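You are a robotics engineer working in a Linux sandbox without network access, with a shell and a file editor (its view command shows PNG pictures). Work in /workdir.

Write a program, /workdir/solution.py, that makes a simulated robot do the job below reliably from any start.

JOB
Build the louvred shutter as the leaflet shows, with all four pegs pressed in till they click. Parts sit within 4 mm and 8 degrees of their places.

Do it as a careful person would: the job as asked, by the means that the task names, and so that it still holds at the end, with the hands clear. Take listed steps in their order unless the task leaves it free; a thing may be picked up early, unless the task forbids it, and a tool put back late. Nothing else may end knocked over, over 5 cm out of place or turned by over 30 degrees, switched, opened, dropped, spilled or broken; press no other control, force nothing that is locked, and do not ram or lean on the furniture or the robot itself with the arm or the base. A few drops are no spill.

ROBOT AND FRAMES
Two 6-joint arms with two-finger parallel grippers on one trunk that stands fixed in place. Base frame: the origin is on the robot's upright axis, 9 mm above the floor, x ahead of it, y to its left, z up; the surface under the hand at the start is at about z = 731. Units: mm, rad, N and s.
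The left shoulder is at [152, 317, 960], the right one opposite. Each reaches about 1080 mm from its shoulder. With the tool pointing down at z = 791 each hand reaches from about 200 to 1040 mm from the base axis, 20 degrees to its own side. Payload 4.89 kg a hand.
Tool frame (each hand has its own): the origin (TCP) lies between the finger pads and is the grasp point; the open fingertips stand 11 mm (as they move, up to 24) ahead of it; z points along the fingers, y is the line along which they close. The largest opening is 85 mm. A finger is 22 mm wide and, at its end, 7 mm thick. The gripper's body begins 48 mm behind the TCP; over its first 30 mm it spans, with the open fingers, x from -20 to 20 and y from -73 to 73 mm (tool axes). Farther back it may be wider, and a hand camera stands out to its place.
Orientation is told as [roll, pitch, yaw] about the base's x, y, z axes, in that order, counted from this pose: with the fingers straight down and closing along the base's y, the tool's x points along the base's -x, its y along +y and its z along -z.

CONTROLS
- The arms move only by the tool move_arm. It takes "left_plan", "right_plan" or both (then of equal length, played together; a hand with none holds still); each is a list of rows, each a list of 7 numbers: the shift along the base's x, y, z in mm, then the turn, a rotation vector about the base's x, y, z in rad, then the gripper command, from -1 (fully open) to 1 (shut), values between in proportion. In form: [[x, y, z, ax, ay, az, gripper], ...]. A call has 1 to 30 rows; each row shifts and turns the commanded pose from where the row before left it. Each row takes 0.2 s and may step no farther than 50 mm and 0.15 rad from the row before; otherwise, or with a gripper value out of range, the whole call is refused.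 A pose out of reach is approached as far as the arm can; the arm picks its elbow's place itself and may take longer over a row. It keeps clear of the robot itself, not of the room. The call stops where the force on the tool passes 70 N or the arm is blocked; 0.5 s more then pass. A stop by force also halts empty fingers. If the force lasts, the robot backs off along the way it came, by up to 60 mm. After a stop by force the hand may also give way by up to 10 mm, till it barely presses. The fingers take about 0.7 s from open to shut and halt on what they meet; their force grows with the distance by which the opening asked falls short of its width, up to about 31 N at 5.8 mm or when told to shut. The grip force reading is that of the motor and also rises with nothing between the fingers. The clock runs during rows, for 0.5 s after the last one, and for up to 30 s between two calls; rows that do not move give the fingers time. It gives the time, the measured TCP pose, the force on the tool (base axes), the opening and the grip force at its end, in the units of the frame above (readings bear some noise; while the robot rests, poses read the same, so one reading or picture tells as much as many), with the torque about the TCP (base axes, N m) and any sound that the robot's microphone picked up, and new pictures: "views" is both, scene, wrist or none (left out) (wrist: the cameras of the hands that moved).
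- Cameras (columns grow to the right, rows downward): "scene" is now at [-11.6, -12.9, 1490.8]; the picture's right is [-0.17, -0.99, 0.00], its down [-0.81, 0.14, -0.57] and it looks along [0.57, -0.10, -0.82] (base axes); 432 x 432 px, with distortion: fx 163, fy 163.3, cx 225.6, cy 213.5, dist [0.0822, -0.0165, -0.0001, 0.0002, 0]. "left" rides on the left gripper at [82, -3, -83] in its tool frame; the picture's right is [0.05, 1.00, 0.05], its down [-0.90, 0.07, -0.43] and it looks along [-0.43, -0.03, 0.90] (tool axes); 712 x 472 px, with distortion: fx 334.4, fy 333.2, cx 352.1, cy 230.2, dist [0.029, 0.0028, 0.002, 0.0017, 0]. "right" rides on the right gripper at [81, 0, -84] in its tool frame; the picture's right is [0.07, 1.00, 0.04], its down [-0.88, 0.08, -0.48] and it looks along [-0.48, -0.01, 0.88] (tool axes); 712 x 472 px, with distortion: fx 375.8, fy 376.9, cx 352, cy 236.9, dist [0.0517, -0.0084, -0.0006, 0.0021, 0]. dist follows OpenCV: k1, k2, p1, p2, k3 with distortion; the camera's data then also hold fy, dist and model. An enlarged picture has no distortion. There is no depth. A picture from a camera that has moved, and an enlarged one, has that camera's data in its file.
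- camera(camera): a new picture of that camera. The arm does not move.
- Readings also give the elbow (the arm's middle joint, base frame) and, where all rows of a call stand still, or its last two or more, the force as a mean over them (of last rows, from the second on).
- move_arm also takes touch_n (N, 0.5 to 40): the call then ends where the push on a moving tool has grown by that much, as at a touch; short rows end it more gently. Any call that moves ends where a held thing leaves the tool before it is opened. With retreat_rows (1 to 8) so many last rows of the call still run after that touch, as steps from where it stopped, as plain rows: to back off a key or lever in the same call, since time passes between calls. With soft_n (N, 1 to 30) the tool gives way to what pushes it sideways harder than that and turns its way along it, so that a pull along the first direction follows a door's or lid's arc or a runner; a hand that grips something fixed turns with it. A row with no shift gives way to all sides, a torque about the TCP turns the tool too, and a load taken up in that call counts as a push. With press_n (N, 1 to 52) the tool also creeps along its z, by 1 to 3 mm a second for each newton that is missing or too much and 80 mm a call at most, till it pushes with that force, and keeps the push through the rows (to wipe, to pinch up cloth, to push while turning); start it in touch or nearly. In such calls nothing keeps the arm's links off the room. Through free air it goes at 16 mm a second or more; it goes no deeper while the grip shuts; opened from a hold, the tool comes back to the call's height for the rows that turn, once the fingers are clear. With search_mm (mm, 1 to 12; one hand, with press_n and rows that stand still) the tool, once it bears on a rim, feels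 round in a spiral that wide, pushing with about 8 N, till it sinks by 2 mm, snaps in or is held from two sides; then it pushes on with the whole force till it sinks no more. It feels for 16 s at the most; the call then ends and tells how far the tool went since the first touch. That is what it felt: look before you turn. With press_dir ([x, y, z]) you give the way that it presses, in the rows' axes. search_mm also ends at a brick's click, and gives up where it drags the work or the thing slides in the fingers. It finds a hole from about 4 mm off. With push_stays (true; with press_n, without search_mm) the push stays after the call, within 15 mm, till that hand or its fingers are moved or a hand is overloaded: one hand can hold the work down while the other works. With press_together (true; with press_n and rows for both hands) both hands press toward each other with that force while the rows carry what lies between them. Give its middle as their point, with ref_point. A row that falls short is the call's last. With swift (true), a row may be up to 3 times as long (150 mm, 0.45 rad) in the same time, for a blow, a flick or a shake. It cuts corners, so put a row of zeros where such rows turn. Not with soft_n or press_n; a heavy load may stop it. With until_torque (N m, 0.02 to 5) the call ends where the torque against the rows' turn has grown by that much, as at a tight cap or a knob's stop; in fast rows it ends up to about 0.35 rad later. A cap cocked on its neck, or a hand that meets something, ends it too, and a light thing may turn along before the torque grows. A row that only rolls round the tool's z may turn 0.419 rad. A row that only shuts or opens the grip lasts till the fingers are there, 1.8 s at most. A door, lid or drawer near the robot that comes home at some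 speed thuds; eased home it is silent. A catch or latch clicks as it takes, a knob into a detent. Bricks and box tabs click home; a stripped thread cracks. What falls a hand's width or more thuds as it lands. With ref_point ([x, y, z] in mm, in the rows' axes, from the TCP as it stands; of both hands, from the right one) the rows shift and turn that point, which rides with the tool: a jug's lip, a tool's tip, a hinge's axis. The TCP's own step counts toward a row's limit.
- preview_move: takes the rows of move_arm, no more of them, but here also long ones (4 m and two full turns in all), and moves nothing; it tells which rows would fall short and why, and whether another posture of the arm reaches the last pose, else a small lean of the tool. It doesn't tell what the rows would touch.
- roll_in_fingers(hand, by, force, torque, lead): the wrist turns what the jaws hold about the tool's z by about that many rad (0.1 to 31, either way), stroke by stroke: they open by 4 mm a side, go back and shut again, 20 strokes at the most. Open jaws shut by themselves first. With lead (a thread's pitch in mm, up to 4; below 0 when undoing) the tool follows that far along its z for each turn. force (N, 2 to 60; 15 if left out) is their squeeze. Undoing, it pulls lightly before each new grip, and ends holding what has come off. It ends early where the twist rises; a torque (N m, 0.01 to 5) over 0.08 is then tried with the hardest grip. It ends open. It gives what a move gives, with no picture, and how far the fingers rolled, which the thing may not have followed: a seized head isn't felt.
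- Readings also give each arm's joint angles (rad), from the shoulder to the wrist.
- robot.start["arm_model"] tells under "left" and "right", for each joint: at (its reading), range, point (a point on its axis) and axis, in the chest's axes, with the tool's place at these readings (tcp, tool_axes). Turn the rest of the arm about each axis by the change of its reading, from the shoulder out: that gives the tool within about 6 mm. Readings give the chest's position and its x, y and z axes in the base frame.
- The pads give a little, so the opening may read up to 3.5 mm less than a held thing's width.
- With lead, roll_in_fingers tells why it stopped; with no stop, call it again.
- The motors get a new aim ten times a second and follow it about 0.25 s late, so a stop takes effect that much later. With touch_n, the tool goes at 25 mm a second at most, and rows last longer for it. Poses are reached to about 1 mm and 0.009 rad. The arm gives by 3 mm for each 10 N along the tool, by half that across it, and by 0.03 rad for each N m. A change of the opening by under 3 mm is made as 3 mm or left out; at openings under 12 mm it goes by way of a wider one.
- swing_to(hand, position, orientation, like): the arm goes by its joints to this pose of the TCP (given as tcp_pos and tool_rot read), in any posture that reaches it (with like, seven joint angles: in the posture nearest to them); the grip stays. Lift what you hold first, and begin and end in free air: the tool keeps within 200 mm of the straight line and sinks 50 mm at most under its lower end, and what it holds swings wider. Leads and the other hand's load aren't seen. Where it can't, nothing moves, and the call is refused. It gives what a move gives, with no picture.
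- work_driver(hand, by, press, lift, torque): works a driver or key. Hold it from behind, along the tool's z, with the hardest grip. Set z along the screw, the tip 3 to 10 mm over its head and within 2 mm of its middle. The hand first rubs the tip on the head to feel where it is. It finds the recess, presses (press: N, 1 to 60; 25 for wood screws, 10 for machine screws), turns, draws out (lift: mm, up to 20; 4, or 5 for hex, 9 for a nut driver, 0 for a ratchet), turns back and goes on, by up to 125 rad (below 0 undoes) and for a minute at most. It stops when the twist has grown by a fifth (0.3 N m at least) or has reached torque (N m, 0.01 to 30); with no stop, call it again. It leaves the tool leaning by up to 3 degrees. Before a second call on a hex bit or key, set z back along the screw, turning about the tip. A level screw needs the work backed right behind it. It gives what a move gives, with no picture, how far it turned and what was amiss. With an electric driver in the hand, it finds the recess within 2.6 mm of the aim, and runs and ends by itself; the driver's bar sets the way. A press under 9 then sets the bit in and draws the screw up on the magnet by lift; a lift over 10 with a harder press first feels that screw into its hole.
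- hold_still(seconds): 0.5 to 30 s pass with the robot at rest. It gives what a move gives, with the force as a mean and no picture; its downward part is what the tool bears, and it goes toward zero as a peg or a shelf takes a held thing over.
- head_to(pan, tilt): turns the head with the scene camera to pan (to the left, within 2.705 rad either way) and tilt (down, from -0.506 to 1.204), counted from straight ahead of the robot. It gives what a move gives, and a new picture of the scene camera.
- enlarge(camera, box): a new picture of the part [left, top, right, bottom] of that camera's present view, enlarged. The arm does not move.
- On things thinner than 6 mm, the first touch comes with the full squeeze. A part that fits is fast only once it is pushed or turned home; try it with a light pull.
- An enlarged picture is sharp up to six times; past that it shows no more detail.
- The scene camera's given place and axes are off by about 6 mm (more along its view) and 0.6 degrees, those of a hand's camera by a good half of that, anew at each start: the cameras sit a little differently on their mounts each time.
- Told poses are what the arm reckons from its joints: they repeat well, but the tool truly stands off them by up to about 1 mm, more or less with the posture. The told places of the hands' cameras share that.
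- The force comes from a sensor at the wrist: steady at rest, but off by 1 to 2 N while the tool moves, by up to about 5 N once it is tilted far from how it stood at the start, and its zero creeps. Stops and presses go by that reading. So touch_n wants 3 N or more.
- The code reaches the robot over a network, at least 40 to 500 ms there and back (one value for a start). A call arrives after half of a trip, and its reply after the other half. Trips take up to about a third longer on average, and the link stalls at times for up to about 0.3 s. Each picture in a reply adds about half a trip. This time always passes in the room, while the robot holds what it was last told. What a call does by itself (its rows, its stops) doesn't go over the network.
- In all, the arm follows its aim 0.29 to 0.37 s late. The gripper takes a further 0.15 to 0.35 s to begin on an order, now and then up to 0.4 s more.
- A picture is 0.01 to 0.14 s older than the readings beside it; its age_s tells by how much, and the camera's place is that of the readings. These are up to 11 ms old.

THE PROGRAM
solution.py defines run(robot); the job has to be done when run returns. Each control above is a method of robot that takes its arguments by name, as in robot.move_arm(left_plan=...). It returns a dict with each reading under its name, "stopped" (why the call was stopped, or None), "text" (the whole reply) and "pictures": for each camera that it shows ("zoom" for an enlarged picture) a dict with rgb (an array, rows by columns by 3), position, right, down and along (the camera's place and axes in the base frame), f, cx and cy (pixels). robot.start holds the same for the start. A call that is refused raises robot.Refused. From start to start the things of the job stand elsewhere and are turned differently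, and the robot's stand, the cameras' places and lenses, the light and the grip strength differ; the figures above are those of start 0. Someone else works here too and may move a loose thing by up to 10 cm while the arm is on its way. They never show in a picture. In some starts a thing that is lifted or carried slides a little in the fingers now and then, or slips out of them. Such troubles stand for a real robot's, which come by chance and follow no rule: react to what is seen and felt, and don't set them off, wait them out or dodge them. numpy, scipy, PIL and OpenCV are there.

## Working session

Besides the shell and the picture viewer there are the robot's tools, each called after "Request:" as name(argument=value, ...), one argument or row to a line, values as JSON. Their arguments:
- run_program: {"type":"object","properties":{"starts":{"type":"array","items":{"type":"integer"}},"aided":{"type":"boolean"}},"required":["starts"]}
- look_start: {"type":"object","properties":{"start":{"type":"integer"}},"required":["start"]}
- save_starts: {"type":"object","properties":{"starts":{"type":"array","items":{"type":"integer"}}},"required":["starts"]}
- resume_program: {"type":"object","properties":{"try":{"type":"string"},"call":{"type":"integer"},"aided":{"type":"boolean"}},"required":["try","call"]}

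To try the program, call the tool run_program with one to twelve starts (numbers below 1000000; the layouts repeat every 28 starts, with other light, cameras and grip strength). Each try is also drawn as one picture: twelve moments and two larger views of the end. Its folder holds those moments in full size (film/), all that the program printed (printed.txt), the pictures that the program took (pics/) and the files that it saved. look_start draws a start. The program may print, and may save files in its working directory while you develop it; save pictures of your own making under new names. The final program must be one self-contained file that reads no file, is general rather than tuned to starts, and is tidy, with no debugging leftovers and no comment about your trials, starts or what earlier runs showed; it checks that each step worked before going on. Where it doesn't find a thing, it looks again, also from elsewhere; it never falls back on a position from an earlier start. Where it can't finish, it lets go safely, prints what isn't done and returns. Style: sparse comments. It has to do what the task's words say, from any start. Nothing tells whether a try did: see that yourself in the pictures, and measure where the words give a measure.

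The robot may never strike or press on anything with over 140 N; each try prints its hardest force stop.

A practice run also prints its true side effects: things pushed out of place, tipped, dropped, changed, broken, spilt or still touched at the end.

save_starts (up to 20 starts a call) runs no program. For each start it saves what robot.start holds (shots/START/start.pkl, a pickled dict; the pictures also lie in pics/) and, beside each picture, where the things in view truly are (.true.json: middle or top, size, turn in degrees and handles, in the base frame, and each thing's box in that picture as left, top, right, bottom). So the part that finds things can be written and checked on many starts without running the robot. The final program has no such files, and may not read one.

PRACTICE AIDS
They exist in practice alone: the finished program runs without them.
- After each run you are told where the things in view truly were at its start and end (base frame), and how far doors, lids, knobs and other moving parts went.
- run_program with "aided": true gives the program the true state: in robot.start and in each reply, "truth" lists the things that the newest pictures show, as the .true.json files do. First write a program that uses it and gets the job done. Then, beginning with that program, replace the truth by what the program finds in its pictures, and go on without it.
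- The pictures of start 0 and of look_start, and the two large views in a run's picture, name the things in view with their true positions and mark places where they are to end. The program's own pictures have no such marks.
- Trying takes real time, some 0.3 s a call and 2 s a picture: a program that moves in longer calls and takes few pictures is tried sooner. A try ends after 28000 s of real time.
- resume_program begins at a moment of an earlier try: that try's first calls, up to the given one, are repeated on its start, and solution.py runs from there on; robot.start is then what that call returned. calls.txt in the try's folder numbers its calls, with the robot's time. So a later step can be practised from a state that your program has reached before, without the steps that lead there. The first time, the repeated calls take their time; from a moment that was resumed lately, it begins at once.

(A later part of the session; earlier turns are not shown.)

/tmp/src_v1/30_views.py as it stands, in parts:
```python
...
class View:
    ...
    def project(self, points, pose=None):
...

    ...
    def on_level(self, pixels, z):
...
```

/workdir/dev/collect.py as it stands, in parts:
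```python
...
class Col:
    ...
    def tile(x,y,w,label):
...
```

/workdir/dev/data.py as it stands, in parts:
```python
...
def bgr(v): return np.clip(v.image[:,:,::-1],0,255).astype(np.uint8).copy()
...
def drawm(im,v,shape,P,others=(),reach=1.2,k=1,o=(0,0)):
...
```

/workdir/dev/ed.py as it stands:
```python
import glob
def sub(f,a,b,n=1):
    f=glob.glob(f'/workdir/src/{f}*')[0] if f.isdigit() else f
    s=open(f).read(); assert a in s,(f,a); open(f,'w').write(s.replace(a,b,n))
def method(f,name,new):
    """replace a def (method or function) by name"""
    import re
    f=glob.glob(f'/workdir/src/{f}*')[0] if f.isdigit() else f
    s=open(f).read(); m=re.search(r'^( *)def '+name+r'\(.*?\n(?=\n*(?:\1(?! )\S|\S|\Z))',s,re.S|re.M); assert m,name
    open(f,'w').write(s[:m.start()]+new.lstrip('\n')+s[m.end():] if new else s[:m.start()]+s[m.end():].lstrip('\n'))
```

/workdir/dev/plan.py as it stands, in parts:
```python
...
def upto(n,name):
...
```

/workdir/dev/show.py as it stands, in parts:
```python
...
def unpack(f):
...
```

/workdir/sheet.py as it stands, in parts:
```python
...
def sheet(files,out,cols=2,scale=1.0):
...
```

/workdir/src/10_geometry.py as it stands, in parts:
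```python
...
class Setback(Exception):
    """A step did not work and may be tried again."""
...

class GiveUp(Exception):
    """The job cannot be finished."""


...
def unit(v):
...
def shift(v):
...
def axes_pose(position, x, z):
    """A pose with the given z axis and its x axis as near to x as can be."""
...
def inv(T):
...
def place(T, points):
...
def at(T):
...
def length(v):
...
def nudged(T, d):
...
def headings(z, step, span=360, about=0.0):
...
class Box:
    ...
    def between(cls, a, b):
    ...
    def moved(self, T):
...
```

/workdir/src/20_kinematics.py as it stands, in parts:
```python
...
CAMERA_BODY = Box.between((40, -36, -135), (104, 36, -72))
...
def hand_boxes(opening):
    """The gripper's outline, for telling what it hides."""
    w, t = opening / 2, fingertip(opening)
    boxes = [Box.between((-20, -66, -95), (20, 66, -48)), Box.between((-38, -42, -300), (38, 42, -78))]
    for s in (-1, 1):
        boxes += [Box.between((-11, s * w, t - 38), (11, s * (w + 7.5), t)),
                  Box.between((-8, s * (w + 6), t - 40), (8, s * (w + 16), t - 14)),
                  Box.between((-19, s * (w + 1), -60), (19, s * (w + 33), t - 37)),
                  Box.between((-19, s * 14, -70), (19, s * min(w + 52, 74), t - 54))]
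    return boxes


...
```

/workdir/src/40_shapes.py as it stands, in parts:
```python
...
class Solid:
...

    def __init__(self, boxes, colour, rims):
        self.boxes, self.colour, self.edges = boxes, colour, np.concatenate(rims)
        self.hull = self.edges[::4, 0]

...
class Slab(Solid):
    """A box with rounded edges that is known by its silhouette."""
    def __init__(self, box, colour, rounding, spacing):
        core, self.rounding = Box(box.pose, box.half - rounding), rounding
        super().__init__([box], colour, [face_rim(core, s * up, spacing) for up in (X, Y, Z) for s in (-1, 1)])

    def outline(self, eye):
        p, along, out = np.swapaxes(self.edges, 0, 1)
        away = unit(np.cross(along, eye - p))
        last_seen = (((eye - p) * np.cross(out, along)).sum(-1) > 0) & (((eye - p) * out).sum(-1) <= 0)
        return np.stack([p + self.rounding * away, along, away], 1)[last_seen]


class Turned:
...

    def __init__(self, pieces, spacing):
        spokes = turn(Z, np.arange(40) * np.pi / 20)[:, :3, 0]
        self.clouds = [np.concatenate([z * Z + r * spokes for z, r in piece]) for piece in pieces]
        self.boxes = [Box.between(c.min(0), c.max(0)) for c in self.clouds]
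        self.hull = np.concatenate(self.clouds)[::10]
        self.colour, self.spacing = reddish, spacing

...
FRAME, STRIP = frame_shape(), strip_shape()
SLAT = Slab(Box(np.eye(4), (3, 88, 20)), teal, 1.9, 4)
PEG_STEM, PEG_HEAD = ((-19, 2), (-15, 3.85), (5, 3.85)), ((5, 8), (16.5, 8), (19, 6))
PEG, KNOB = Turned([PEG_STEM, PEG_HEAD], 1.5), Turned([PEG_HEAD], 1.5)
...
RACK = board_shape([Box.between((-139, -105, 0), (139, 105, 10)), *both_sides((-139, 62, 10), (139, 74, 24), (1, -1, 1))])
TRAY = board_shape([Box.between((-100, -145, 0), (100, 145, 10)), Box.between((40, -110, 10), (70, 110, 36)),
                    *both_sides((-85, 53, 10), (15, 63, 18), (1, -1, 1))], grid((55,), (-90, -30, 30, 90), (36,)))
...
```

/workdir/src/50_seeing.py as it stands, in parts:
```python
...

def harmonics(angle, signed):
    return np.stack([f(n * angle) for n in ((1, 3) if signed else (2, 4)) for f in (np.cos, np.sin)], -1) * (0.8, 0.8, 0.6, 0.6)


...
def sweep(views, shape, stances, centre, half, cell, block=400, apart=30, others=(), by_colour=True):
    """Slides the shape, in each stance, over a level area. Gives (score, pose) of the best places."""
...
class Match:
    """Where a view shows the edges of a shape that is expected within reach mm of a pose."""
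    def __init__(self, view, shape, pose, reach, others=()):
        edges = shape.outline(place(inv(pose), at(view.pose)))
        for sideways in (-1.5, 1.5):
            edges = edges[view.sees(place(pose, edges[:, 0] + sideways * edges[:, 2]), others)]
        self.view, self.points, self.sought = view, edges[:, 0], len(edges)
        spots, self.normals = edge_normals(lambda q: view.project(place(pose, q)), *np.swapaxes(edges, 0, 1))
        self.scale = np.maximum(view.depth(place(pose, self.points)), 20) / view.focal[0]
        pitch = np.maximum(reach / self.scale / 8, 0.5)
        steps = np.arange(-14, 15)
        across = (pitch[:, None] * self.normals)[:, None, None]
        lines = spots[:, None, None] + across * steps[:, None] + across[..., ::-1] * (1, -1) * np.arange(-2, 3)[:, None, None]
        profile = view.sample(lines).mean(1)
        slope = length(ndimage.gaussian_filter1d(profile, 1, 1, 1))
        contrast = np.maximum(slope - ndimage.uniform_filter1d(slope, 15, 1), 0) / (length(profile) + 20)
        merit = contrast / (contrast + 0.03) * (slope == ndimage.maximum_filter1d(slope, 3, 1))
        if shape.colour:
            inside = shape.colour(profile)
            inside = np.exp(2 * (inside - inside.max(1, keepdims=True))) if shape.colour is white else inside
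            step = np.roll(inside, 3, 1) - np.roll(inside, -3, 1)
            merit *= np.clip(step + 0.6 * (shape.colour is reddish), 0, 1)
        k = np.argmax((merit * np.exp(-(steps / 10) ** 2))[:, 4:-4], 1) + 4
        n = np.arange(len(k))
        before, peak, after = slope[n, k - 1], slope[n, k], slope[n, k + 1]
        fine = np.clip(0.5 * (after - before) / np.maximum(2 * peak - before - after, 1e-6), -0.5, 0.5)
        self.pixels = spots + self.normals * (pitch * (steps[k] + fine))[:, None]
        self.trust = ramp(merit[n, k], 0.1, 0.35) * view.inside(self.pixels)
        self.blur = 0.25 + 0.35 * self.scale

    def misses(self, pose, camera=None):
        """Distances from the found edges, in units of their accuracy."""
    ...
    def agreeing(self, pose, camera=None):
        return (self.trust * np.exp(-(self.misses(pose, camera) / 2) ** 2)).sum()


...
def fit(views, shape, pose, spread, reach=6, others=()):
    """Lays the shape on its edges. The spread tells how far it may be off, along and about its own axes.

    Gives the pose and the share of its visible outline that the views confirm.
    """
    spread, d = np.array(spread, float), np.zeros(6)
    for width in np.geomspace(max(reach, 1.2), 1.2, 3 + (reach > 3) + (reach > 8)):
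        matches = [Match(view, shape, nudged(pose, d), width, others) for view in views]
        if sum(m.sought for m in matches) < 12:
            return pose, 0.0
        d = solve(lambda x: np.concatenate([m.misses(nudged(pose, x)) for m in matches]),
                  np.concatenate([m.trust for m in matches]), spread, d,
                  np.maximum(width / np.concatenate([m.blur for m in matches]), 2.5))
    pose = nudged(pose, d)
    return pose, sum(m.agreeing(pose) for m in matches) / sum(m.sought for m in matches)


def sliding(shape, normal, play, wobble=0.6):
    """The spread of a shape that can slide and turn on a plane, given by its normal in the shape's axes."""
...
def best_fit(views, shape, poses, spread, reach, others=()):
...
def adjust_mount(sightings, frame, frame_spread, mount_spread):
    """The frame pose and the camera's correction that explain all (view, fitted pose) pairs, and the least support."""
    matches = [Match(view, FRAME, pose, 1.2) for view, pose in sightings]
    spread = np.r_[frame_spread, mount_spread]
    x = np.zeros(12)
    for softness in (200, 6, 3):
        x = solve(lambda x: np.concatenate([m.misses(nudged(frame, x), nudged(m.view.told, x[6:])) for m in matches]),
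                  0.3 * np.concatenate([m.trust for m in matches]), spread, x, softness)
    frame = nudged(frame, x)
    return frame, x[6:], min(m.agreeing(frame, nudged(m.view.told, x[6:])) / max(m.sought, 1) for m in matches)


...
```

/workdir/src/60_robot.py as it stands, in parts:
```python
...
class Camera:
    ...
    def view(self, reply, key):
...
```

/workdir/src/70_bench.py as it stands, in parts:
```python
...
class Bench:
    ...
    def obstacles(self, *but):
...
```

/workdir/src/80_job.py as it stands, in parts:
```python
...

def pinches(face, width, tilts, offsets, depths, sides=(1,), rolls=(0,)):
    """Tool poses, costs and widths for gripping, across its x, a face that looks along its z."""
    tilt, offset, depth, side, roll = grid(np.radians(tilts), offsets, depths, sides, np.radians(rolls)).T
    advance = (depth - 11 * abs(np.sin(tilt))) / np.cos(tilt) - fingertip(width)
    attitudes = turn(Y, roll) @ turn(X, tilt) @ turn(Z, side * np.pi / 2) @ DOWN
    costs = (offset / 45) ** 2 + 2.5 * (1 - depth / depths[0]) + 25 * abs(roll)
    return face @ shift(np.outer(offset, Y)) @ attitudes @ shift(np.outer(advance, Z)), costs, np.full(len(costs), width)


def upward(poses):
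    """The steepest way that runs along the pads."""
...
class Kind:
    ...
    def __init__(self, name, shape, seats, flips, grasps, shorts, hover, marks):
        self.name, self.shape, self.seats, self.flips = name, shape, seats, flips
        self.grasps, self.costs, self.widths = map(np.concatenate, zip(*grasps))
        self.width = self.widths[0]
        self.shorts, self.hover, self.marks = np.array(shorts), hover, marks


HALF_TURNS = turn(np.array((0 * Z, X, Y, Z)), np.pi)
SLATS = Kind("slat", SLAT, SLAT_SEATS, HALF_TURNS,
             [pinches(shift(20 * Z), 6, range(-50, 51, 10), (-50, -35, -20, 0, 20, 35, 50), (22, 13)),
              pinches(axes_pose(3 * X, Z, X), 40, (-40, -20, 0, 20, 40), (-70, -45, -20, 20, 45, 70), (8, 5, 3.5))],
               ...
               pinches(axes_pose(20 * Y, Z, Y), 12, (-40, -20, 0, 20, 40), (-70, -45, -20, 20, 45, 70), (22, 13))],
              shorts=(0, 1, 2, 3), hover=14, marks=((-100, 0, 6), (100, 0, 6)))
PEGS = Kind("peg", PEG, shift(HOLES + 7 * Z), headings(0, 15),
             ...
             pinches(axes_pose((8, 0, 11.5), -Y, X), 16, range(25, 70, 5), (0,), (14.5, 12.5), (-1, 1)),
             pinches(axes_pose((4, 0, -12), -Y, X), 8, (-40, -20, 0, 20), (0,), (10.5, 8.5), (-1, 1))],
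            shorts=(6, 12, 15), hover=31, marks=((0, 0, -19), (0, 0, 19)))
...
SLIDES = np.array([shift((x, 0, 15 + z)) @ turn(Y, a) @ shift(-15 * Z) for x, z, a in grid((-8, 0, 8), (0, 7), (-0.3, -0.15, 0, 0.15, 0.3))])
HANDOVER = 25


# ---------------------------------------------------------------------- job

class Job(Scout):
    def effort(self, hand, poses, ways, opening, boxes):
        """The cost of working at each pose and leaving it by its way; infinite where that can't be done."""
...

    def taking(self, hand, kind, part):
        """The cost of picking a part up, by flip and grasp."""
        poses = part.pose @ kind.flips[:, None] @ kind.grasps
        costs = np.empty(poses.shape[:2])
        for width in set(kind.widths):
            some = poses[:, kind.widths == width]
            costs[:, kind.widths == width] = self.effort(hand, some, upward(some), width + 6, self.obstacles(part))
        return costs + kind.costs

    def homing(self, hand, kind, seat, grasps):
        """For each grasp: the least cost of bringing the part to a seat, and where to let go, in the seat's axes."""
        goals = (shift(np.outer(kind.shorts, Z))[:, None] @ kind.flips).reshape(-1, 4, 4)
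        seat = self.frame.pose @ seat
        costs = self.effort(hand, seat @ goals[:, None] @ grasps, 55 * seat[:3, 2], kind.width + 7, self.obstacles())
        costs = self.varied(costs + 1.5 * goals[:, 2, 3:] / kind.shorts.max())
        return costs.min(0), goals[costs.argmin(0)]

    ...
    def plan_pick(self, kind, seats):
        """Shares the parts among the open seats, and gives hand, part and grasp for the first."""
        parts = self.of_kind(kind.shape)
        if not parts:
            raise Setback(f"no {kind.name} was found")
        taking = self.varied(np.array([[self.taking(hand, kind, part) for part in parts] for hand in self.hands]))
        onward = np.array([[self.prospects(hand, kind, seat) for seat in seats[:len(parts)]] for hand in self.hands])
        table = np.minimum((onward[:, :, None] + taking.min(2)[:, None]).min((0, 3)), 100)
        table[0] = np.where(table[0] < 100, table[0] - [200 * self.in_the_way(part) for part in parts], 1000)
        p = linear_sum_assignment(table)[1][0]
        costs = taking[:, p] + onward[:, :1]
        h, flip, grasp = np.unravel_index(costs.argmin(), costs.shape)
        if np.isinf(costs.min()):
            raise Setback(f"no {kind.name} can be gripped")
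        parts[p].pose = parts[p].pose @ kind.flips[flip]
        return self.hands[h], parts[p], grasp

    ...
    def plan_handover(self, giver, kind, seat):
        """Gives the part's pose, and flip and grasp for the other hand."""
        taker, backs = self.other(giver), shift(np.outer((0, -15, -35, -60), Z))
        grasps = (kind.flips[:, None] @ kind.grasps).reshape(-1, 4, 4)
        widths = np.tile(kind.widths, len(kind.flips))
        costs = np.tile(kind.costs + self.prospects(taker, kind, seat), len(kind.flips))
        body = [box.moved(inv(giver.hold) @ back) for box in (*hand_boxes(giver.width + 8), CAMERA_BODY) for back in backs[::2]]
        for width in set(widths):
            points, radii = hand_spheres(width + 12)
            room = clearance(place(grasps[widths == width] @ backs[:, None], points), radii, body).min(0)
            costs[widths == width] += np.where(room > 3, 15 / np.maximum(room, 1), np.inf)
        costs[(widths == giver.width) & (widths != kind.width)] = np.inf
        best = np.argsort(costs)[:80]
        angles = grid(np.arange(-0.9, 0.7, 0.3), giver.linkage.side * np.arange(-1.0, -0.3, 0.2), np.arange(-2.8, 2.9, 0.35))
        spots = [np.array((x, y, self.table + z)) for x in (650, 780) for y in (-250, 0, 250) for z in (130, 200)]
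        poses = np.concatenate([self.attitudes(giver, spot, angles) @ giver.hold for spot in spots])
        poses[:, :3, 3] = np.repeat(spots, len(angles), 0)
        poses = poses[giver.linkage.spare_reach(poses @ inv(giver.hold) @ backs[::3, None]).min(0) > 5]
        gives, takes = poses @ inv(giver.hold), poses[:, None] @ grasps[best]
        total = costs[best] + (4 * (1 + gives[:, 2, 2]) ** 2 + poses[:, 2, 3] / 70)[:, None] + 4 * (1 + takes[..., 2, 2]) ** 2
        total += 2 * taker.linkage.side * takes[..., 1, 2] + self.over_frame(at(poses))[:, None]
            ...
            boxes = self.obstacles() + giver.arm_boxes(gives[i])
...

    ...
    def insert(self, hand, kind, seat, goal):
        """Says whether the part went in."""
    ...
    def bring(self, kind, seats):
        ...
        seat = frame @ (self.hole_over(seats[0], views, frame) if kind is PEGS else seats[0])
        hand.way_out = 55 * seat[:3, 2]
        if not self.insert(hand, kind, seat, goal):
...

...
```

```bash
cd /workdir && export OMP_NUM_THREADS=1 OPENBLAS_NUM_THREADS=1
cp -r src src_v1
python - <<'E'
import sys; sys.path.insert(0,'dev')
from ed import *
sub('20',"Box.between((-20, -66, -95), (20, 66, -48))","Box.between((-20, -66, -95), (20, 66, -62))")
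sub('40',"""    def __init__(self, boxes, colour, rims):
        self.boxes,""","""    ends = ()

    def __init__(self, boxes, colour, rims):
        self.boxes,""")
sub('40',"""    def __init__(self, pieces, spacing):
        spokes""","""    ends = ()

    def __init__(self, pieces, spacing):
        spokes""")
sub('40',"PEG_STEM, PEG_HEAD =","STRIP.ends, SLAT.ends = (X, -X), (Y, -Y)\nPEG_STEM, PEG_HEAD =")
sub('50',"self.view, self.points, self.sought = view, edges[:, 0], len(edges)","self.view, self.points, self.outward, self.sought = view, edges[:, 0], edges[:, 2], len(edges)")
sub('50',"step + 0.6 * (shape.colour is reddish)","step + (0.6 if shape.colour is reddish else TT * np.roll(inside, 3, 1) * (shape.colour is teal))")
sub('50',"def harmonics","TT = 0.4\n\n\ndef harmonics")
sub('50',"return (self.trust * np.exp(-(self.misses(pose, camera) / 2) ** 2)).sum()","return self.trust * np.exp(-(self.misses(pose, camera) / 2) ** 2)")
sub('50',"    return pose, sum(m.agreeing(pose) for m in matches) / sum(m.sought for m in matches)\n",
"""    agreeing, outward = np.concatenate([m.agreeing(pose) for m in matches]), np.concatenate([m.outward for m in matches])
    ends = [agreeing[outward @ end > 0.3] for end in shape.ends]
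    return pose, agreeing.mean() * np.prod([np.interp(end.mean(), (0.1, 0.4), (0.55, 1)) for end in ends if len(end) > 2])
""")
sub('50',"min(m.agreeing(frame, nudged(m.view.told, x[6:])) / max","min(m.agreeing(frame, nudged(m.view.told, x[6:])).sum() / max")
sub('50',"Gives the pose and the share of its visible outline that the views confirm.","Gives the pose and the share of its visible outline that the views confirm, marked down for each end that they don't.")
E
cat > /tmp/a.py <<'E'
import sys; sys.path.insert(0,'/workdir/dev')
import data
from show import *
for who in ('pick','check_hold'):
  D=[unpack(f)|{'f':f} for f in sorted(glob.glob(f'runs/014_start*/f*_{who}.pkl'))]
  D=[d for d in D if d['name']=='SLAT']
  for d in D:
    for v in d['views']: v.blinds=[b.moved(T) for T,o,_ in d['hands'] for b in hand_boxes(o)]
  for tt in (0,.3,.5):
    data.TT=tt; R=[]
    for d in D:
        P,s=fit(d['views'],SLAT,d['pose'],sliding(SLAT,X,1.5) if who!='pick' else sliding(SLAT,Z,3),4,d['others'])
        s2=max(fit(d['views'],SLAT,d['pose']@shift(k*Y),sliding(SLAT,X,1.5),4,d['others'])[1] for k in(-12,12))
        e=min((place(inv(P),np.array(t['centre'])) for t in d['truth'] if 'slat' in t['name']),key=length)
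        R.append((s,s2,*abs(e),P[2,3]-d['table']))
    R=np.array(R); g=(R[:,3]<8); hi=(R[:,5]>62)|(who=='pick')
    for nm,m in (('hi',g&hi),('deep',g&~hi)):
      if m.any(): print(who,nm,tt,m.sum(),'sup',np.percentile(R[m,0],(0,10,50)),'shifted',np.percentile(R[m,1],(50,90,100)),'err',R[m,2:5].mean(0),R[m,2:5].max(0),'bad',R[~g,0] if nm=='hi' else '')
E
python /tmp/a.py
```

```text
pick hi 0 24 sup [0.38 0.45 0.79] shifted [0.29 0.83 0.93] err [0.46 0.67 0.3 ] [1.02 2.03 0.64] bad [0.2]
pick hi 0.3 24 sup [0.39 0.7  0.85] shifted [0.4  0.86 0.95] err [0.45 0.74 0.29] [1.03 2.47 0.63] bad [0.2]
pick hi 0.5 24 sup [0.4  0.79 0.89] shifted [0.42 0.88 0.96] err [0.45 0.77 0.31] [1.02 2.52 0.72] bad [0.21]
check_hold hi 0 73 sup [0.25 0.41 0.82] shifted [0.43 0.64 0.97] err [0.54 0.57 0.59] [1.45 2.2  2.93] bad [0.46 0.36 0.27]
check_hold deep 0 25 sup [0.19 0.28 0.52] shifted [0.52 0.81 0.86] err [0.55 0.59 0.54] [1.37 2.18 2.21] bad 
check_hold hi 0.3 73 sup [0.43 0.69 0.87] shifted [0.44 0.7  0.97] err [0.55 0.59 0.66] [1.45 2.19 2.92] bad [0.47 0.46 0.34]
check_hold deep 0.3 25 sup [0.53 0.56 0.7 ] shifted [0.7  0.88 0.95] err [0.62 0.6  0.54] [1.66 2.18 2.2 ] bad 
check_hold hi 0.5 73 sup [0.43 0.7  0.9 ] shifted [0.47 0.75 0.97] err [0.56 0.59 0.66] [1.44 2.18 2.91] bad [0.47 0.48 0.51]
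check_hold deep 0.5 25 sup [0.68 0.73 0.9 ] shifted [0.84 0.95 0.97] err [0.66 0.59 0.65] [1.74 2.18 2.2 ] bad 
```

```bash
cd /workdir && export OMP_NUM_THREADS=1 OPENBLAS_NUM_THREADS=1; cat > /tmp/a.py <<'E'
import sys; sys.path.insert(0,'/workdir/dev')
import data
from show import *
ims=[]
for who in ('pick','check_hold'):
  D=[unpack(f)|{'f':f} for f in sorted(glob.glob(f'runs/014_start*/f*_{who}.pkl'))]
  for d in [d for d in D if d['name']=='SLAT']:
    v=d['views'][0]; v.blinds=[b.moved(T) for T,o,_ in d['hands'] for b in hand_boxes(o)]
    P,s=fit(d['views'],SLAT,d['pose'],sliding(SLAT,X,1.5) if who!='pick' else sliding(SLAT,Z,3),4,d['others'])
    e=min((place(inv(P),np.array(t['centre'])) for t in d['truth'] if 'slat' in t['name']),key=length)
    if s<.6 and abs(e[1])<8 and (P[2,3]-d['table']>62 or who=='pick'):
        m=Match(v,SLAT,P,1.2,d['others']); a=m.agreeing(P); print(d['f'],round(s,2),e,[a[m.outward@k>.3].round(1) for k in SLAT.ends])
        for k in SLAT.ends:
            q=m.outward@k>.3
            if q.sum()>2 and a[q].mean()<.3:
                o=np.clip(v.project(place(P,m.points[q])).mean(0)-40,0,v.size-80).astype(int); im=cv2.resize(bgr(v)[o[1]:o[1]+80,o[0]:o[0]+80],None,fx=3,fy=3); ims.append(drawm(im,v,SLAT,P,d['others'],k=3,o=o))
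sheet(ims,'v/a.png',4)
E
python /tmp/a.py
```

```text
runs/014_start0/f044_pick.pkl 0.5 [-0.15 -0.24  0.65] [array([0.9, 0.9, 0.9, 0.9]), array([0. , 0. , 0. , 0. , 0.8, 0.9, 0.9, 0.1, 1. , 1. , 1. , 1. , 1. ])]
runs/014_start23/f063_pick.pkl 0.52 [ 0.58 -1.88  0.16] [array([1., 1., 1., 1.]), array([0. , 0.3, 0.3, 0.1])]
runs/014_start5/f229_pick.pkl 0.39 [ 0.21 -1.92 -0.41] [array([1., 1., 1., 1.]), array([0., 0., 0., 0.])]
runs/014_start2/f212_check_hold.pkl 0.45 [1.05 1.1  0.62] [array([], dtype=float64), array([1. , 1. , 1. , 0.9])]
runs/014_start5/f256_check_hold.pkl 0.43 [-0.25 -1.72  0.42] [array([], dtype=float64), array([0. , 0. , 0. , 0.9])]
```

View /workdir/v/a.png

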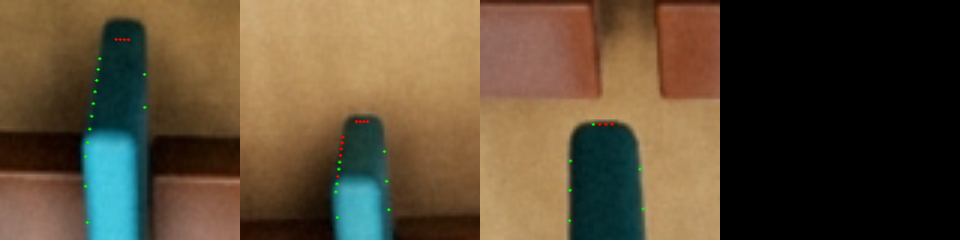

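```bash
cd /workdir && export OMP_NUM_THREADS=1 OPENBLAS_NUM_THREADS=1; python - <<'E'
import sys; sys.path.insert(0,'dev')
from ed import *
sub('40',"p + self.rounding * away","p + self.rounding * unit(self.rounding * away)")
sub('40',"Box(box.pose, box.half - rounding), rounding","Box(box.pose, box.half - rounding), np.array(rounding)")
E
cat > /tmp/a.py <<'E'
import sys; sys.path.insert(0,'/workdir/dev')
import data
from show import *
D=[unpack(f)|{'f':f} for who in ('pick','check_hold') for f in sorted(glob.glob(f'runs/014_start*/f*_{who}.pkl'))]
D=[d for d in D if d['name']=='SLAT' and (d['who']=='pick' or d['P'][2,3]-d['table']>62)]
for d in D: d['views'][0].blinds=[b.moved(T) for T,o,_ in d['hands'] for b in hand_boxes(o)]
for r in ((1.9,1.9,1.9),(1.9,1,1.9),(1.9,.3,1.9),(1.5,1.5,1.5),(1.2,1.2,1.2),(1.2,.3,1.2)):
    S=Slab(Box(np.eye(4),(3,88,20)),teal,r,4); S.ends=SLAT.ends; R=[]
    for d in D:
        P,s=fit(d['views'],S,d['pose'],sliding(SLAT,X,1.5) if d['who']!='pick' else sliding(SLAT,Z,3),4,d['others'])
        e=min((place(inv(P),np.array(t['centre'])) for t in d['truth'] if 'slat' in t['name']),key=length)
        if abs(e[1])<8: R.append((s,*abs(e),d['who']=='pick'))
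    R=np.array(R); print(r,*[(np.percentile(R[R[:,4]==k,0],(0,10,50)),R[R[:,4]==k,1:4].mean(0)) for k in(1,0)])
E
python /tmp/a.py
```

```text
(1.9, 1.9, 1.9) (array([0.39, 0.6 , 0.86]), array([0.46, 0.75, 0.3 ])) (array([0.43, 0.69, 0.89]), array([0.55, 0.59, 0.66]))
(1.9, 1, 1.9) (array([0.4 , 0.51, 0.85]), array([0.44, 0.75, 0.37])) (array([0.37, 0.7 , 0.9 ]), array([0.57, 0.57, 0.67]))
(1.9, 0.3, 1.9) (array([0.38, 0.74, 0.87]), array([0.45, 0.73, 0.47])) (array([0.34, 0.69, 0.89]), array([0.56, 0.59, 0.67]))
(1.5, 1.5, 1.5) (array([0.4 , 0.56, 0.86]), array([0.46, 0.76, 0.39])) (array([0.47, 0.71, 0.88]), array([0.56, 0.57, 0.66]))
(1.2, 1.2, 1.2) (array([0.4 , 0.58, 0.86]), array([0.44, 0.69, 0.41])) (array([0.47, 0.71, 0.89]), array([0.55, 0.56, 0.66]))
(1.2, 0.3, 1.2) (array([0.38, 0.7 , 0.85]), array([0.43, 0.7 , 0.49])) (array([0.45, 0.71, 0.88]), array([0.55, 0.6 , 0.67]))
```

```bash
cd /workdir && export OMP_NUM_THREADS=1 OPENBLAS_NUM_THREADS=1; python - <<'E'
import sys; sys.path.insert(0,'dev')
from ed import *
sub('40',"p + self.rounding * unit(self.rounding * away)","p + self.rounding * away")
sub('40',"Box(box.pose, box.half - rounding), np.array(rounding)","Box(box.pose, box.half - rounding), rounding")
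sub('40',"teal, 1.9, 4","teal, 1.6, 4")
sub('50',"""    agreeing, outward = np.concatenate([m.agreeing(pose) for m in matches]), np.concatenate([m.outward for m in matches])
    ends = [agreeing[outward @ end > 0.3] for end in shape.ends]
    return pose, agreeing.mean() * np.prod([np.interp(end.mean(), (0.1, 0.4), (0.55, 1)) for end in ends if len(end) > 2])
""","""    support = np.concatenate([m.agreeing(pose) for m in matches]).mean()
    matches = [Match(view, shape, pose, 3.5, others) for view in views if shape.ends]
    for end in shape.ends:
        trust = np.concatenate([m.trust[m.outward @ end > 0.3] for m in matches])
        support *= np.interp(trust.mean(), (0.1, 0.4), (0.5, 1)) if len(trust) > 2 else 1
    return pose, support
""")
sub('50',"TT = 0.4\n\n\n","")
sub('50',"""            step = np.roll(inside, 3, 1) - np.roll(inside, -3, 1)
            merit *= np.clip(step + (0.6 if shape.colour is reddish else TT * np.roll(inside, 3, 1) * (shape.colour is teal)), 0, 1)
""","""            step = np.roll(inside, 3, 1) - np.roll(inside, -3, 1) * (0.6 if shape.colour is teal else 1)
            merit *= np.clip(step + 0.6 * (shape.colour is reddish), 0, 1)
""")
E
cat > /tmp/a.py <<'E'
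import sys; sys.path.insert(0,'/workdir/dev')
import data
from show import *
for nm,sh,ax in(('SLAT',SLAT,Y),('STRIP',STRIP,X)):
 for who in ('pick','check_hold','sitting'):
    D=[unpack(f)|{'f':f} for f in sorted(glob.glob(f'runs/014_start*/f*_{who}.pkl'))]
    D=[d for d in D if d['name']==nm]; R=[]
    for d in D:
        for v in d['views']: v.blinds=[b.moved(T) for T,o,_ in d['hands'] for b in hand_boxes(o)]
        sp=sliding(sh,np.cross(ax,Z),1.5) if who!='pick' else sliding(sh,Z,3)
        P,s=fit(d['views'],sh,d['pose'],sp,4,d['others'])
        P2,s2=best_fit(d['views'],sh,[d['pose']@shift(k*ax) for k in(-14,14)],sp,4,d['others'])
        e=min((place(inv(P),np.array(t['centre'])) for t in d['truth'] if nm.lower() in t['name']),key=length,default=0*X)
        R.append((s,s2*(length(at(P)-at(P2))>5),*abs(e),P[2,3]-d['table']))
    R=np.array(R); g=(length(R[:,2:5])<8); hi=(R[:,5]>62)|(who!='check_hold')
    for k,m in (('hi',g&hi),('deep',g&~hi)):
      if m.any(): print(nm,who,k,m.sum(),'sup',np.percentile(R[m,0],(0,10,50)),'shifted',np.percentile(R[m,1],(50,90,100)),'err',R[m,2:5].max(0),'bad',R[~g,0] if k=='hi' else '')
E
python /tmp/a.py
```

```text
SLAT pick hi 24 sup [0.72 0.79 0.87] shifted [0.38 0.45 0.8 ] err [1.02 2.37 0.72] bad [0.17]
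SLAT check_hold hi 73 sup [0.44 0.69 0.88] shifted [0.44 0.82 0.95] err [1.45 2.29 2.88] bad [0.43 0.41 0.46]
SLAT check_hold deep 25 sup [0.6  0.67 0.8 ] shifted [0.81 0.89 0.92] err [1.7  2.18 2.19] bad 
SLAT sitting hi 24 sup [0.79 0.96 0.99] shifted [0.99 0.99 1.  ] err [1.58 1.76 1.36] bad []
STRIP pick hi 15 sup [0.96 0.97 0.97] shifted [0.19 0.19 0.2 ] err [1.51 0.74 0.45] bad []
STRIP check_hold hi 9 sup [0.53 0.55 0.82] shifted [0.19 0.58 0.61] err [0.7  0.44 0.68] bad []
STRIP sitting hi 11 sup [0.84 0.9  0.92] shifted [0.17 0.19 0.31] err [0.49 1.01 0.41] bad [0.35 0.33 0.34 0.3  0.47 0.33 0.1  0.24 0.34 0.39]
```

```bash
cd /workdir && export OMP_NUM_THREADS=1 OPENBLAS_NUM_THREADS=1; grep -v "feel\|  !" runs/014_start23/log.txt | awk -F'[][ ]' '$2>=262' | head -24 | cut -c1-170; ls runs/014_start23/*hunt* | head -5
```

```text
[262 598s r809]   fit pick STRIP 0.96 d [ 0.4 -0.2  0.1] r[-0.3  0.  -0. ] true [-0.1 -0.4 -0.4]
[265 605s r816] jaws right 0 -> 18.3 at [ 857.5 -333.3  784.9] tilt 19 cam [ 1.  -0.1  0. ]
[266 608s r821] jaws right 46 -> 46.4 at [ 858.2 -334.2  784.9] tilt 19 cam [ 1.  -0.1 -0. ]
[266 608s r821] SETBACK grip the grip missed
[269 613s r827]   fit follow_frame WORK 0.80 d [-0.1 -0.  -0. ] r[-0.1  0.1  0. ] 
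[271 617s r831]   fit follow_frame WORK 0.80 d [-0.1  0.  -0.1] r[0.  0.1 0. ] 
[271 617s r831]   fit sitting STRIP 0.39 d [4.4 3.1 0.2] r[ 0.3 -0.3  0.1] true [  -4.  -195.1    1.3]
[280 636s r853]   fit find_strips STRIP 0.98 d [ 12.6  -1.1 -11.1] r[-4.7 -0.6  0.1] true [ 0.3 -0.   0.2]
[280 636s r853] find STRIP missing 0 [ 833 -321  748]
[280 636s r854] plan_pick right [ 832.7 -321.   747.8] grasp 212 [25.   2.  20.4] w40 tilt 7 cam [-1.   0.1  0. ]
[282 642s r858]   fit pick STRIP 0.97 d [-0.5  0.   0.1] r[ 0.3  0.  -0. ] true [ 0.2 -0.   0.1]
[285 649s r870] jaws right 0 -> 40.9 at [ 808.8 -313.6  767.2] tilt 6 cam [-1.   0.1 -0. ]
[287 651s r875]   fit check_hold STRIP 0.91 d [0.2 0.1 0.3] r[-0.1 -0.1  0. ] true [-0.4  0.4 -0.5]
[289 657s r884]   fit check_hold STRIP 0.62 d [-0.2  0.2 -0.1] r[-0.1 -0.   0. ] true [ 0.  -0.3 -0.1]
[289 657s r884]   fit follow_frame WORK 0.75 d [ 0.3 -0.3  0.1] r[-0. -0. -0.] 
[295 668s r908] jaws right 47 -> 47.6 at [895.9 -82.8 804.5] tilt 8 cam [ 0.  1. -0.]
[298 672s r913]   fit follow_frame WORK 0.52 d [-0.4 -0.1  0.1] r[-0. -0.  0.] 
[298 672s r913]   fit sitting STRIP 0.95 d [-0.1 -2.6  0.4] r[ 0.2  0.  -0.3] true [-0.   1.  -0.1]
[298 672s r913] SETBACK fill the strip does not sit in its place
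[300 676s r917]   fit follow_frame WORK 0.65 d [ 0.2 -0.   0.2] r[-0.1  0.  -0. ] 
[302 679s r921]   fit follow_frame WORK 0.52 d [-0.2 -0.1  0.1] r[-0. -0.  0.] 
[302 679s r921]   fit sitting STRIP 0.96 d [-0.2 -2.6  0.4] r[ 0.9  0.1 -0.2] true [ 0.1  1.2 -0. ]
[311 697s r942]   fit find_strips STRIP 0.47 d [-0.   0.1 -2.2] r[ 4.5  0.8 -0.9] true [  50.8  370.2 -140. ]
[321 716s r969]   fit hunt STRIP 0.21 d [ 3.4 16.4  0.8] r[-18.1 162.9 -47. ] true [ 204.3  -87.7 -103.9]
runs/014_start23/f321_hunt.pkl
runs/014_start23/f331_hunt.pkl
runs/014_start23/f342_hunt.pkl
runs/014_start23/f354_hunt.pkl
runs/014_start23/f364_hunt.pkl
```

```bash
cd /workdir && export OMP_NUM_THREADS=1 OPENBLAS_NUM_THREADS=1; cat > /tmp/a.py <<'E'
import sys,time; sys.path.insert(0,'/workdir/dev')
from show import *
for f in sorted(glob.glob('runs/014_start23/*hunt*'))[:9]:
    d=unpack(f); vs=d['views']; c=np.mean([v.on_level(v.centre-(0,55),d['table']+60) for v in vs],0); t=time.time()
    G=[p for z in (6,24,48) for v in vs[::2] for s,p in sweep([v],STRIP,headings(d['table']+z,3,180),np.r_[c[:2],d['table']+z+6],150,4,300,25,d['others'])[:1]]
    P,s=best_fit(vs,STRIP,G,(5,5,5,.1,.1,.1),7,d['others'])
    print(f[-14:],c,round(d['sup'],2),round(s,2),at(P),round(time.time()-t))
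E
python /tmp/a.py
```

```text
/f321_hunt.pkl [ 797.04 -492.51  796.57] 0.21 0.17 [ 768.73 -499.43  782.13] 3
/f331_hunt.pkl [ 803.76 -102.8   796.57] 0.14 0.67 [ 898.03 -108.09  785.64] 3
/f342_hunt.pkl [814.23 215.66 796.57] 0.07 0.14 [740.96  52.22 774.78] 3
/f354_hunt.pkl [ 993.75 -121.66  796.57] 0.25 0.86 [ 897.37 -107.86  785.51] 2
/f364_hunt.pkl [ 858.7  -714.03  796.57] 0.21 0.11 [ 786.17 -769.15  761.69] 3
/f387_hunt.pkl [ 795.74 -493.54  796.57] 0.06 0.25 [ 768.18 -483.25  774.82] 3
/f397_hunt.pkl [ 805.38 -106.2   796.57] 0.05 0.77 [ 897.41 -107.96  784.67] 3
/f408_hunt.pkl [808.93 213.44 796.57] 0.06 0.16 [788.75  50.47 774.45] 3
/f419_hunt.pkl [ 990.19 -121.14  796.57] 0.11 0.93 [1035.76 -180.06  740.45] 3
```

```bash
cd /workdir && export OMP_NUM_THREADS=1 OPENBLAS_NUM_THREADS=1; python - <<'E'
import sys; sys.path.insert(0,'dev')
from ed import *
sub('80',"def pinches(face, width, tilts, offsets, depths, sides=(1,), rolls=(0,)):","def pinches(face, width, tilts, offsets, depths, sides=(1,), rolls=(0,), cost=0):")
sub('80',"costs = (offset / 45) ** 2 + 2.5 * (1 - depth / depths[0]) + 25 * abs(roll)","costs = cost + (offset / 45) ** 2 + 2.5 * (1 - depth / depths[0]) + 50 * abs(roll)")
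sub('80',"range(-50, 51, 10), (-50, -35, -20, 0, 20, 35, 50), (22, 13))","range(-70, 71, 10), (-70, -45, -20, 0, 20, 45, 70), (22, 12))")
sub('80',"shorts=(0, 1, 2, 3)","shorts=(1, 2, 3)")
sub('80',"""(10.5, 8.5), (-1, 1))],""","""(10.5, 8.5), (-1, 1)),
             pinches(axes_pose(8 * X, Z, X), 38, (0,), (-6, -3, 0, 3, 6), (14.5, 12), cost=12)],""")
sub('80',"HANDOVER = 25\n","""HANDOVER = 25
HANDLES = {FRAME: pinches(shift((148, 0, 46)), 24, (-30, 0, 30), (-40, 0, 40), (14,), (-1, 1)),
           RACK: pinches(axes_pose((0, 68, 24), Y, Z), 12, (-30, 0, 30), range(-108, 109, 36), (11,), (-1, 1))}
""")
method('80','taking','''
    def taking(self, hand, kind, part):
        """The cost of picking a part up, by flip and grasp. It is higher where the fingers have little play."""
        poses = part.pose @ kind.flips[:, None] @ kind.grasps
        costs = np.full(poses.shape[:2], np.inf)
        for width in set(kind.widths):
            some = np.tile(kind.widths == width, (len(poses), 1))
            for play, surcharge in ((4, 8), (8, 2), (14, 0)):
                efforts = self.effort(hand, poses[some], upward(poses[some]), width + play, self.obstacles(part))
                costs[some] = np.minimum(costs[some], efforts + surcharge)
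                some[some] = np.isfinite(efforts)
        return costs + kind.costs
''')
sub('80',"""        self.shorts, self.hover, self.marks = np.array(shorts), hover, marks
""","""        self.shorts, self.hover, self.marks = np.array(shorts), hover, marks

    def way_out(self, seat, goals):
        return np.maximum(self.hover - goals[..., 2, 3:], 30) * seat[:3, 2]
""")
sub('80',"seat @ goals[:, None] @ grasps, 55 * seat[:3, 2], kind.width + 7","seat @ goals[:, None] @ grasps, kind.way_out(seat, goals[:, None]), kind.width + 7")
sub('80',"hand.way_out = 55 * seat[:3, 2]","hand.way_out = kind.way_out(seat, goal)")
sub('80',"""            raise Setback(f"no {kind.name} can be gripped")""","""            raise OutOfReach(f"no {kind.name} can be gripped")""")
sub('10','''class GiveUp''','''class OutOfReach(Setback):
    """No hand can get at a part."""


class GiveUp''')
E
python dev/plan.py slat,strip,peg 2>/dev/null
```

```text
1 l10>36 l10>36 l10>36 l10>36 l20>40 l20>40 l20>40 l30>45 | l20g13.6>20 l30g13.6>30 | r30g2.9>30 l40g2.8>50 r10g2.7>10 r40g-0.9H>30 24s
0 l10>36 l10>36 l20>40 l20>40 l20>40 r10>36 r10>36 r20>40 | rnang13.4>0 r0g13.4>0 | r0g1.6>0 r1g1.0H>20 r0g1.6>0 r30g0.9>60 37s
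2 r10>36 r0>35 r0>35 r0>35 r0>35 r0>35 r0>35 r0>35 | l10g13.5>10 l14g5.4H>30 | l0g2.6>0 l19g5.5H>30 l10g2.7>10 r41g1.0>50 35s
3 r20>40 r10>36 r0>35 r0>35 r0>35 r0>35 r0>35 r0>35 | l10g13.5>10 l10g10.5>10 | l0g2.6>0 l0g2.6>0 r56g2.6>35 r21g1.8H>20 48s
4 r10>36 r10>36 r10>36 r10>36 r20>40 r10>36 r10>36 r30>45 | r0g5.2>0 r0g13.4>0 | r10g3.7>10 r0g0.9H>50 r0g2.6>0 r25g0.4>65 34s
5 l20>40 l20>40 l20>40 l30>45 r20>40 r10>36 r10>36 r30>45 | r0g6.8>0 r10g4.0>10 | r0g2.6>0 r35g1.9>55 r0g2.6>0 r42g1.8>50 31s
6 l20>40 l20>40 l30>45 l30>45 r30>45 r20>40 r20>40 r30>45 | r0g11.7>0 r21g9.4>21 | r10g0.7>10 r48g0.4>55 r0g1.6>0 FAIL no peg can be gripped 33s
7 l0>35 l0>35 l0>35 l0>35 l0>35 l0>35 l0>35 l0>35 | r20g7.8>20 r0g10.5>nan | r36g1.8>55 r25g0.5>65 r10g1.7>10 r10g1.7>10 40s
8 l30>45 r30>45 r20>40 r10>36 r20>40 r10>36 r0>35 r40>51 | r10g13.5>10 r10g13.5>10 | r10g2.5>10 r1g1.1H>25 r10g3.6>10 r55g3.0>35 32s
9 l20>40 l20>40 l30>45 l30>45 l30>45 l30>45 l40>51 l40>51 | rnang12.4>0 r30g12.7>30 | r10g2.4>10 r40g-0.9>50 r0g1.6>0 r36g1.4>55 25s
10 l10>36 l20>40 l20>40 l30>45 l40>51 r20>40 r20>40 r30>45 | r10g11.5>10 r20g13.6>20 | r10g1.7>10 r21g0.7H>20 r0g1.6>0 r24g1.4>65 28s
13 l20>40 l20>40 l30>45 l30>45 l40>51 l40>51 l50>58 l60>66 | r10g5.5>10 r10g5.5>10 | r10g1.7>10 r10g4.2>10 r56g3.1>35 r46g1.3>45 25s
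11 l0>35 l0>35 l0>35 l0>35 l0>35 l0>35 l0>35 l10>36 | l20g13.4>20 r0g12.5>0 | r34g1.7>55 r0g1.6>0 r27g1.1H>20 r10g1.7>10 40s
14 l30>45 l40>51 r30>45 r20>40 r20>40 r20>40 r30>45 r40>51 | r0g13.3>0 r30g1.2H>40 | r10g2.7>10 r20g2.8H>20 r0g2.6>0 r47g0.5>45 26s
15 r20>40 r10>36 r10>36 r10>36 r10>36 r10>36 FAIL no slat can be gripped | l0g5.0>0 l10g13.5>10 | l0g1.6>0 r20g0.5H>20 l0g1.6>0 l1g1.1H>25 34s
16 r0>35 r20>40 r0>35 r0>35 r0>35 r0>35 r0>35 r0>35 | l0g13.4>0 l20g10.1>20 | l10g2.4>10 r45g1.5H>30 l0g1.6>0 r51g2.0>40 44s
17 l20>40 l10>36 l10>36 l20>40 l20>40 l0>35 l0>35 l30>45 | l10g13.5>10 l10g13.5>10 | r21g0.5H>20 l0g1.6>0 l25g2.3>65 l0g1.6>0 38s
18 l50>58 l60>66 r20>40 r30>45 r40>51 r50>58 l10H>66 l10H>74 | rnang4.0>nan rnang13.4>nan | r0g1.6>nan r0g1.6>nan r45g2.4>45 r3g1.9H>30 25s
19 l20>40 l20>40 l20>40 l30>45 l30>45 l40>51 r20>40 r30>45 | r0g13.4>0 r20g4.7>20 | r10g3.5>10 r45g2.2>45 r0g2.6>0 r51g1.4>65 25s
20 l0>35 l0>35 l10>36 l20>40 l30>45 l30>45 l40>51 l60>66 | r10g12.9>10 r20g13.6>20 | r0g2.6>0 r10g2.7>10 r45g2.1>45 r39g1.7>50 30s
21 l20>40 l20>40 l30>45 l40>51 r30>45 r20>40 r20>40 r40>51 | r10g13.5>10 r24g5.7>24 | r10g1.7>10 r21g0.3H>20 r0g2.6>0 r29g1.1>65 24s
22 l10>36 l10>36 l20>40 l20>40 l30>45 r10>36 r20>40 r30>45 | rnang13.4>0 rnang5.3>0 | r0g2.6>0 r0g1.3H>20 r0g2.6>0 r56g2.4>35 30s
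23 l20>40 l20>40 l30>45 l30>45 r20>40 r10>36 r10>36 r30>45 | r0g13.4>0 r18g1.3>14 | r10g2.3>10 r54g3.5>35 r0g1.6>0 r65g0.7>25 28s
25 l20>40 l30>45 l30>45 r30>45 r30>45 r20>40 r20>40 r40>51 | r10g13.5>10 r30g1.2>30 | r0g1.6>0 r40g1.6>50 r0g1.6>0 r40g1.0>50 28s
24 l10>36 l10>36 l10>36 l20>40 l20>40 r20>40 r20>40 r30>45 | rnang1.9>0 l30g13.6>30 | r10g3.5>10 r15g0.4H>10 r0g1.6>0 r25g0.3H>20 34s
27 r10>36 r10>36 r10>36 r0>35 r0>35 r0>35 r0>35 r0>35 | l0g13.1>0 l20g13.6>20 | l0g1.6>0 l10g1.7>10 r46g1.3>45 r39g1.9>50 34s
```

```bash
cd /workdir && export OMP_NUM_THREADS=1 OPENBLAS_NUM_THREADS=1; python - <<'E'
import sys; sys.path.insert(0,'dev')
from ed import *
sub('80',"(14.5, 12), cost=12)],","(14.5, 12, 10), cost=12)],")
sub('80',"""             pinches(axes_pose((4, 0, -12)""","""             pinches(axes_pose((8, 0, 15.5), -Y, X), 16, range(25, 70, 10), (0,), (14.5, 12.5), (-1, 1), cost=4),
             pinches(axes_pose((4, 0, -12)""")
sub('80',"for box in (*hand_boxes(giver.width + 8), CAMERA_BODY)","for box in (*hand_boxes(giver.width), *hand_boxes(giver.width + 8), CAMERA_BODY)")
E
cat > /tmp/a.py <<'E'
import sys; sys.path.insert(0,'/workdir/dev')
from plan import *
j,kind=upto(6,'peg'); p=j.loose[0]; print(inv(j.fixtures[TRAY].pose)@p.pose); c=j.taking(j.hands[1],kind,p); print({w:c[:,kind.widths==w].min() for w in set(kind.widths)})
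j,kind=upto(8,'peg'); p=j.loose[3]; h=j.hands[1]; c=j.taking(h,kind,p); print({w:c[:,kind.widths==w].min() for w in set(kind.widths)})
g=c.min(0).argmin(); h.load,h.hold,h.width=PEG,inv(kind.grasps[g]),kind.widths[g]; print(kind.grasps[g],h.width)
P,f,g2=j.plan_handover(h,kind,kind.seats[1]); print(kind.flips[f]@kind.grasps[g2],kind.widths[g2])
E
python /tmp/a.py
```

```text
[[  -0.17   -0.66   -0.73   51.2 ]
 [  -0.15    0.75   -0.64 -152.91]
 [   0.98    0.     -0.22   10.97]
 [   0.      0.      0.      1.  ]]
{np.int64(16): np.float64(4.529721326773803), np.int64(8): np.float64(1.145574446839921), np.int64(38): np.float64(12.973287613712092)}
{np.int64(16): np.float64(inf), np.int64(8): np.float64(inf), np.int64(38): np.float64(12.411229406490195)}
[[ 0.    0.   -1.   16.25]
 [ 1.   -0.    0.    0.  ]
 [-0.   -1.    0.    0.  ]
 [ 0.    0.    0.    1.  ]] 38Traceback (most recent call last):
  File "/tmp/a.py", line 6, in <module>
    P,f,g2=j.plan_handover(h,kind,kind.seats[1]); print(kind.flips[f]@kind.grasps[g2],kind.widths[g2])
           ~~~~~~~~~~~~~~~^^^^^^^^^^^^^^^^^^^^^^
  File "src/80_job.py", line 210, in plan_handover
    raise Setback(f"the {kind.name} can't be handed over")
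data.Setback: the peg can't be handed over
```

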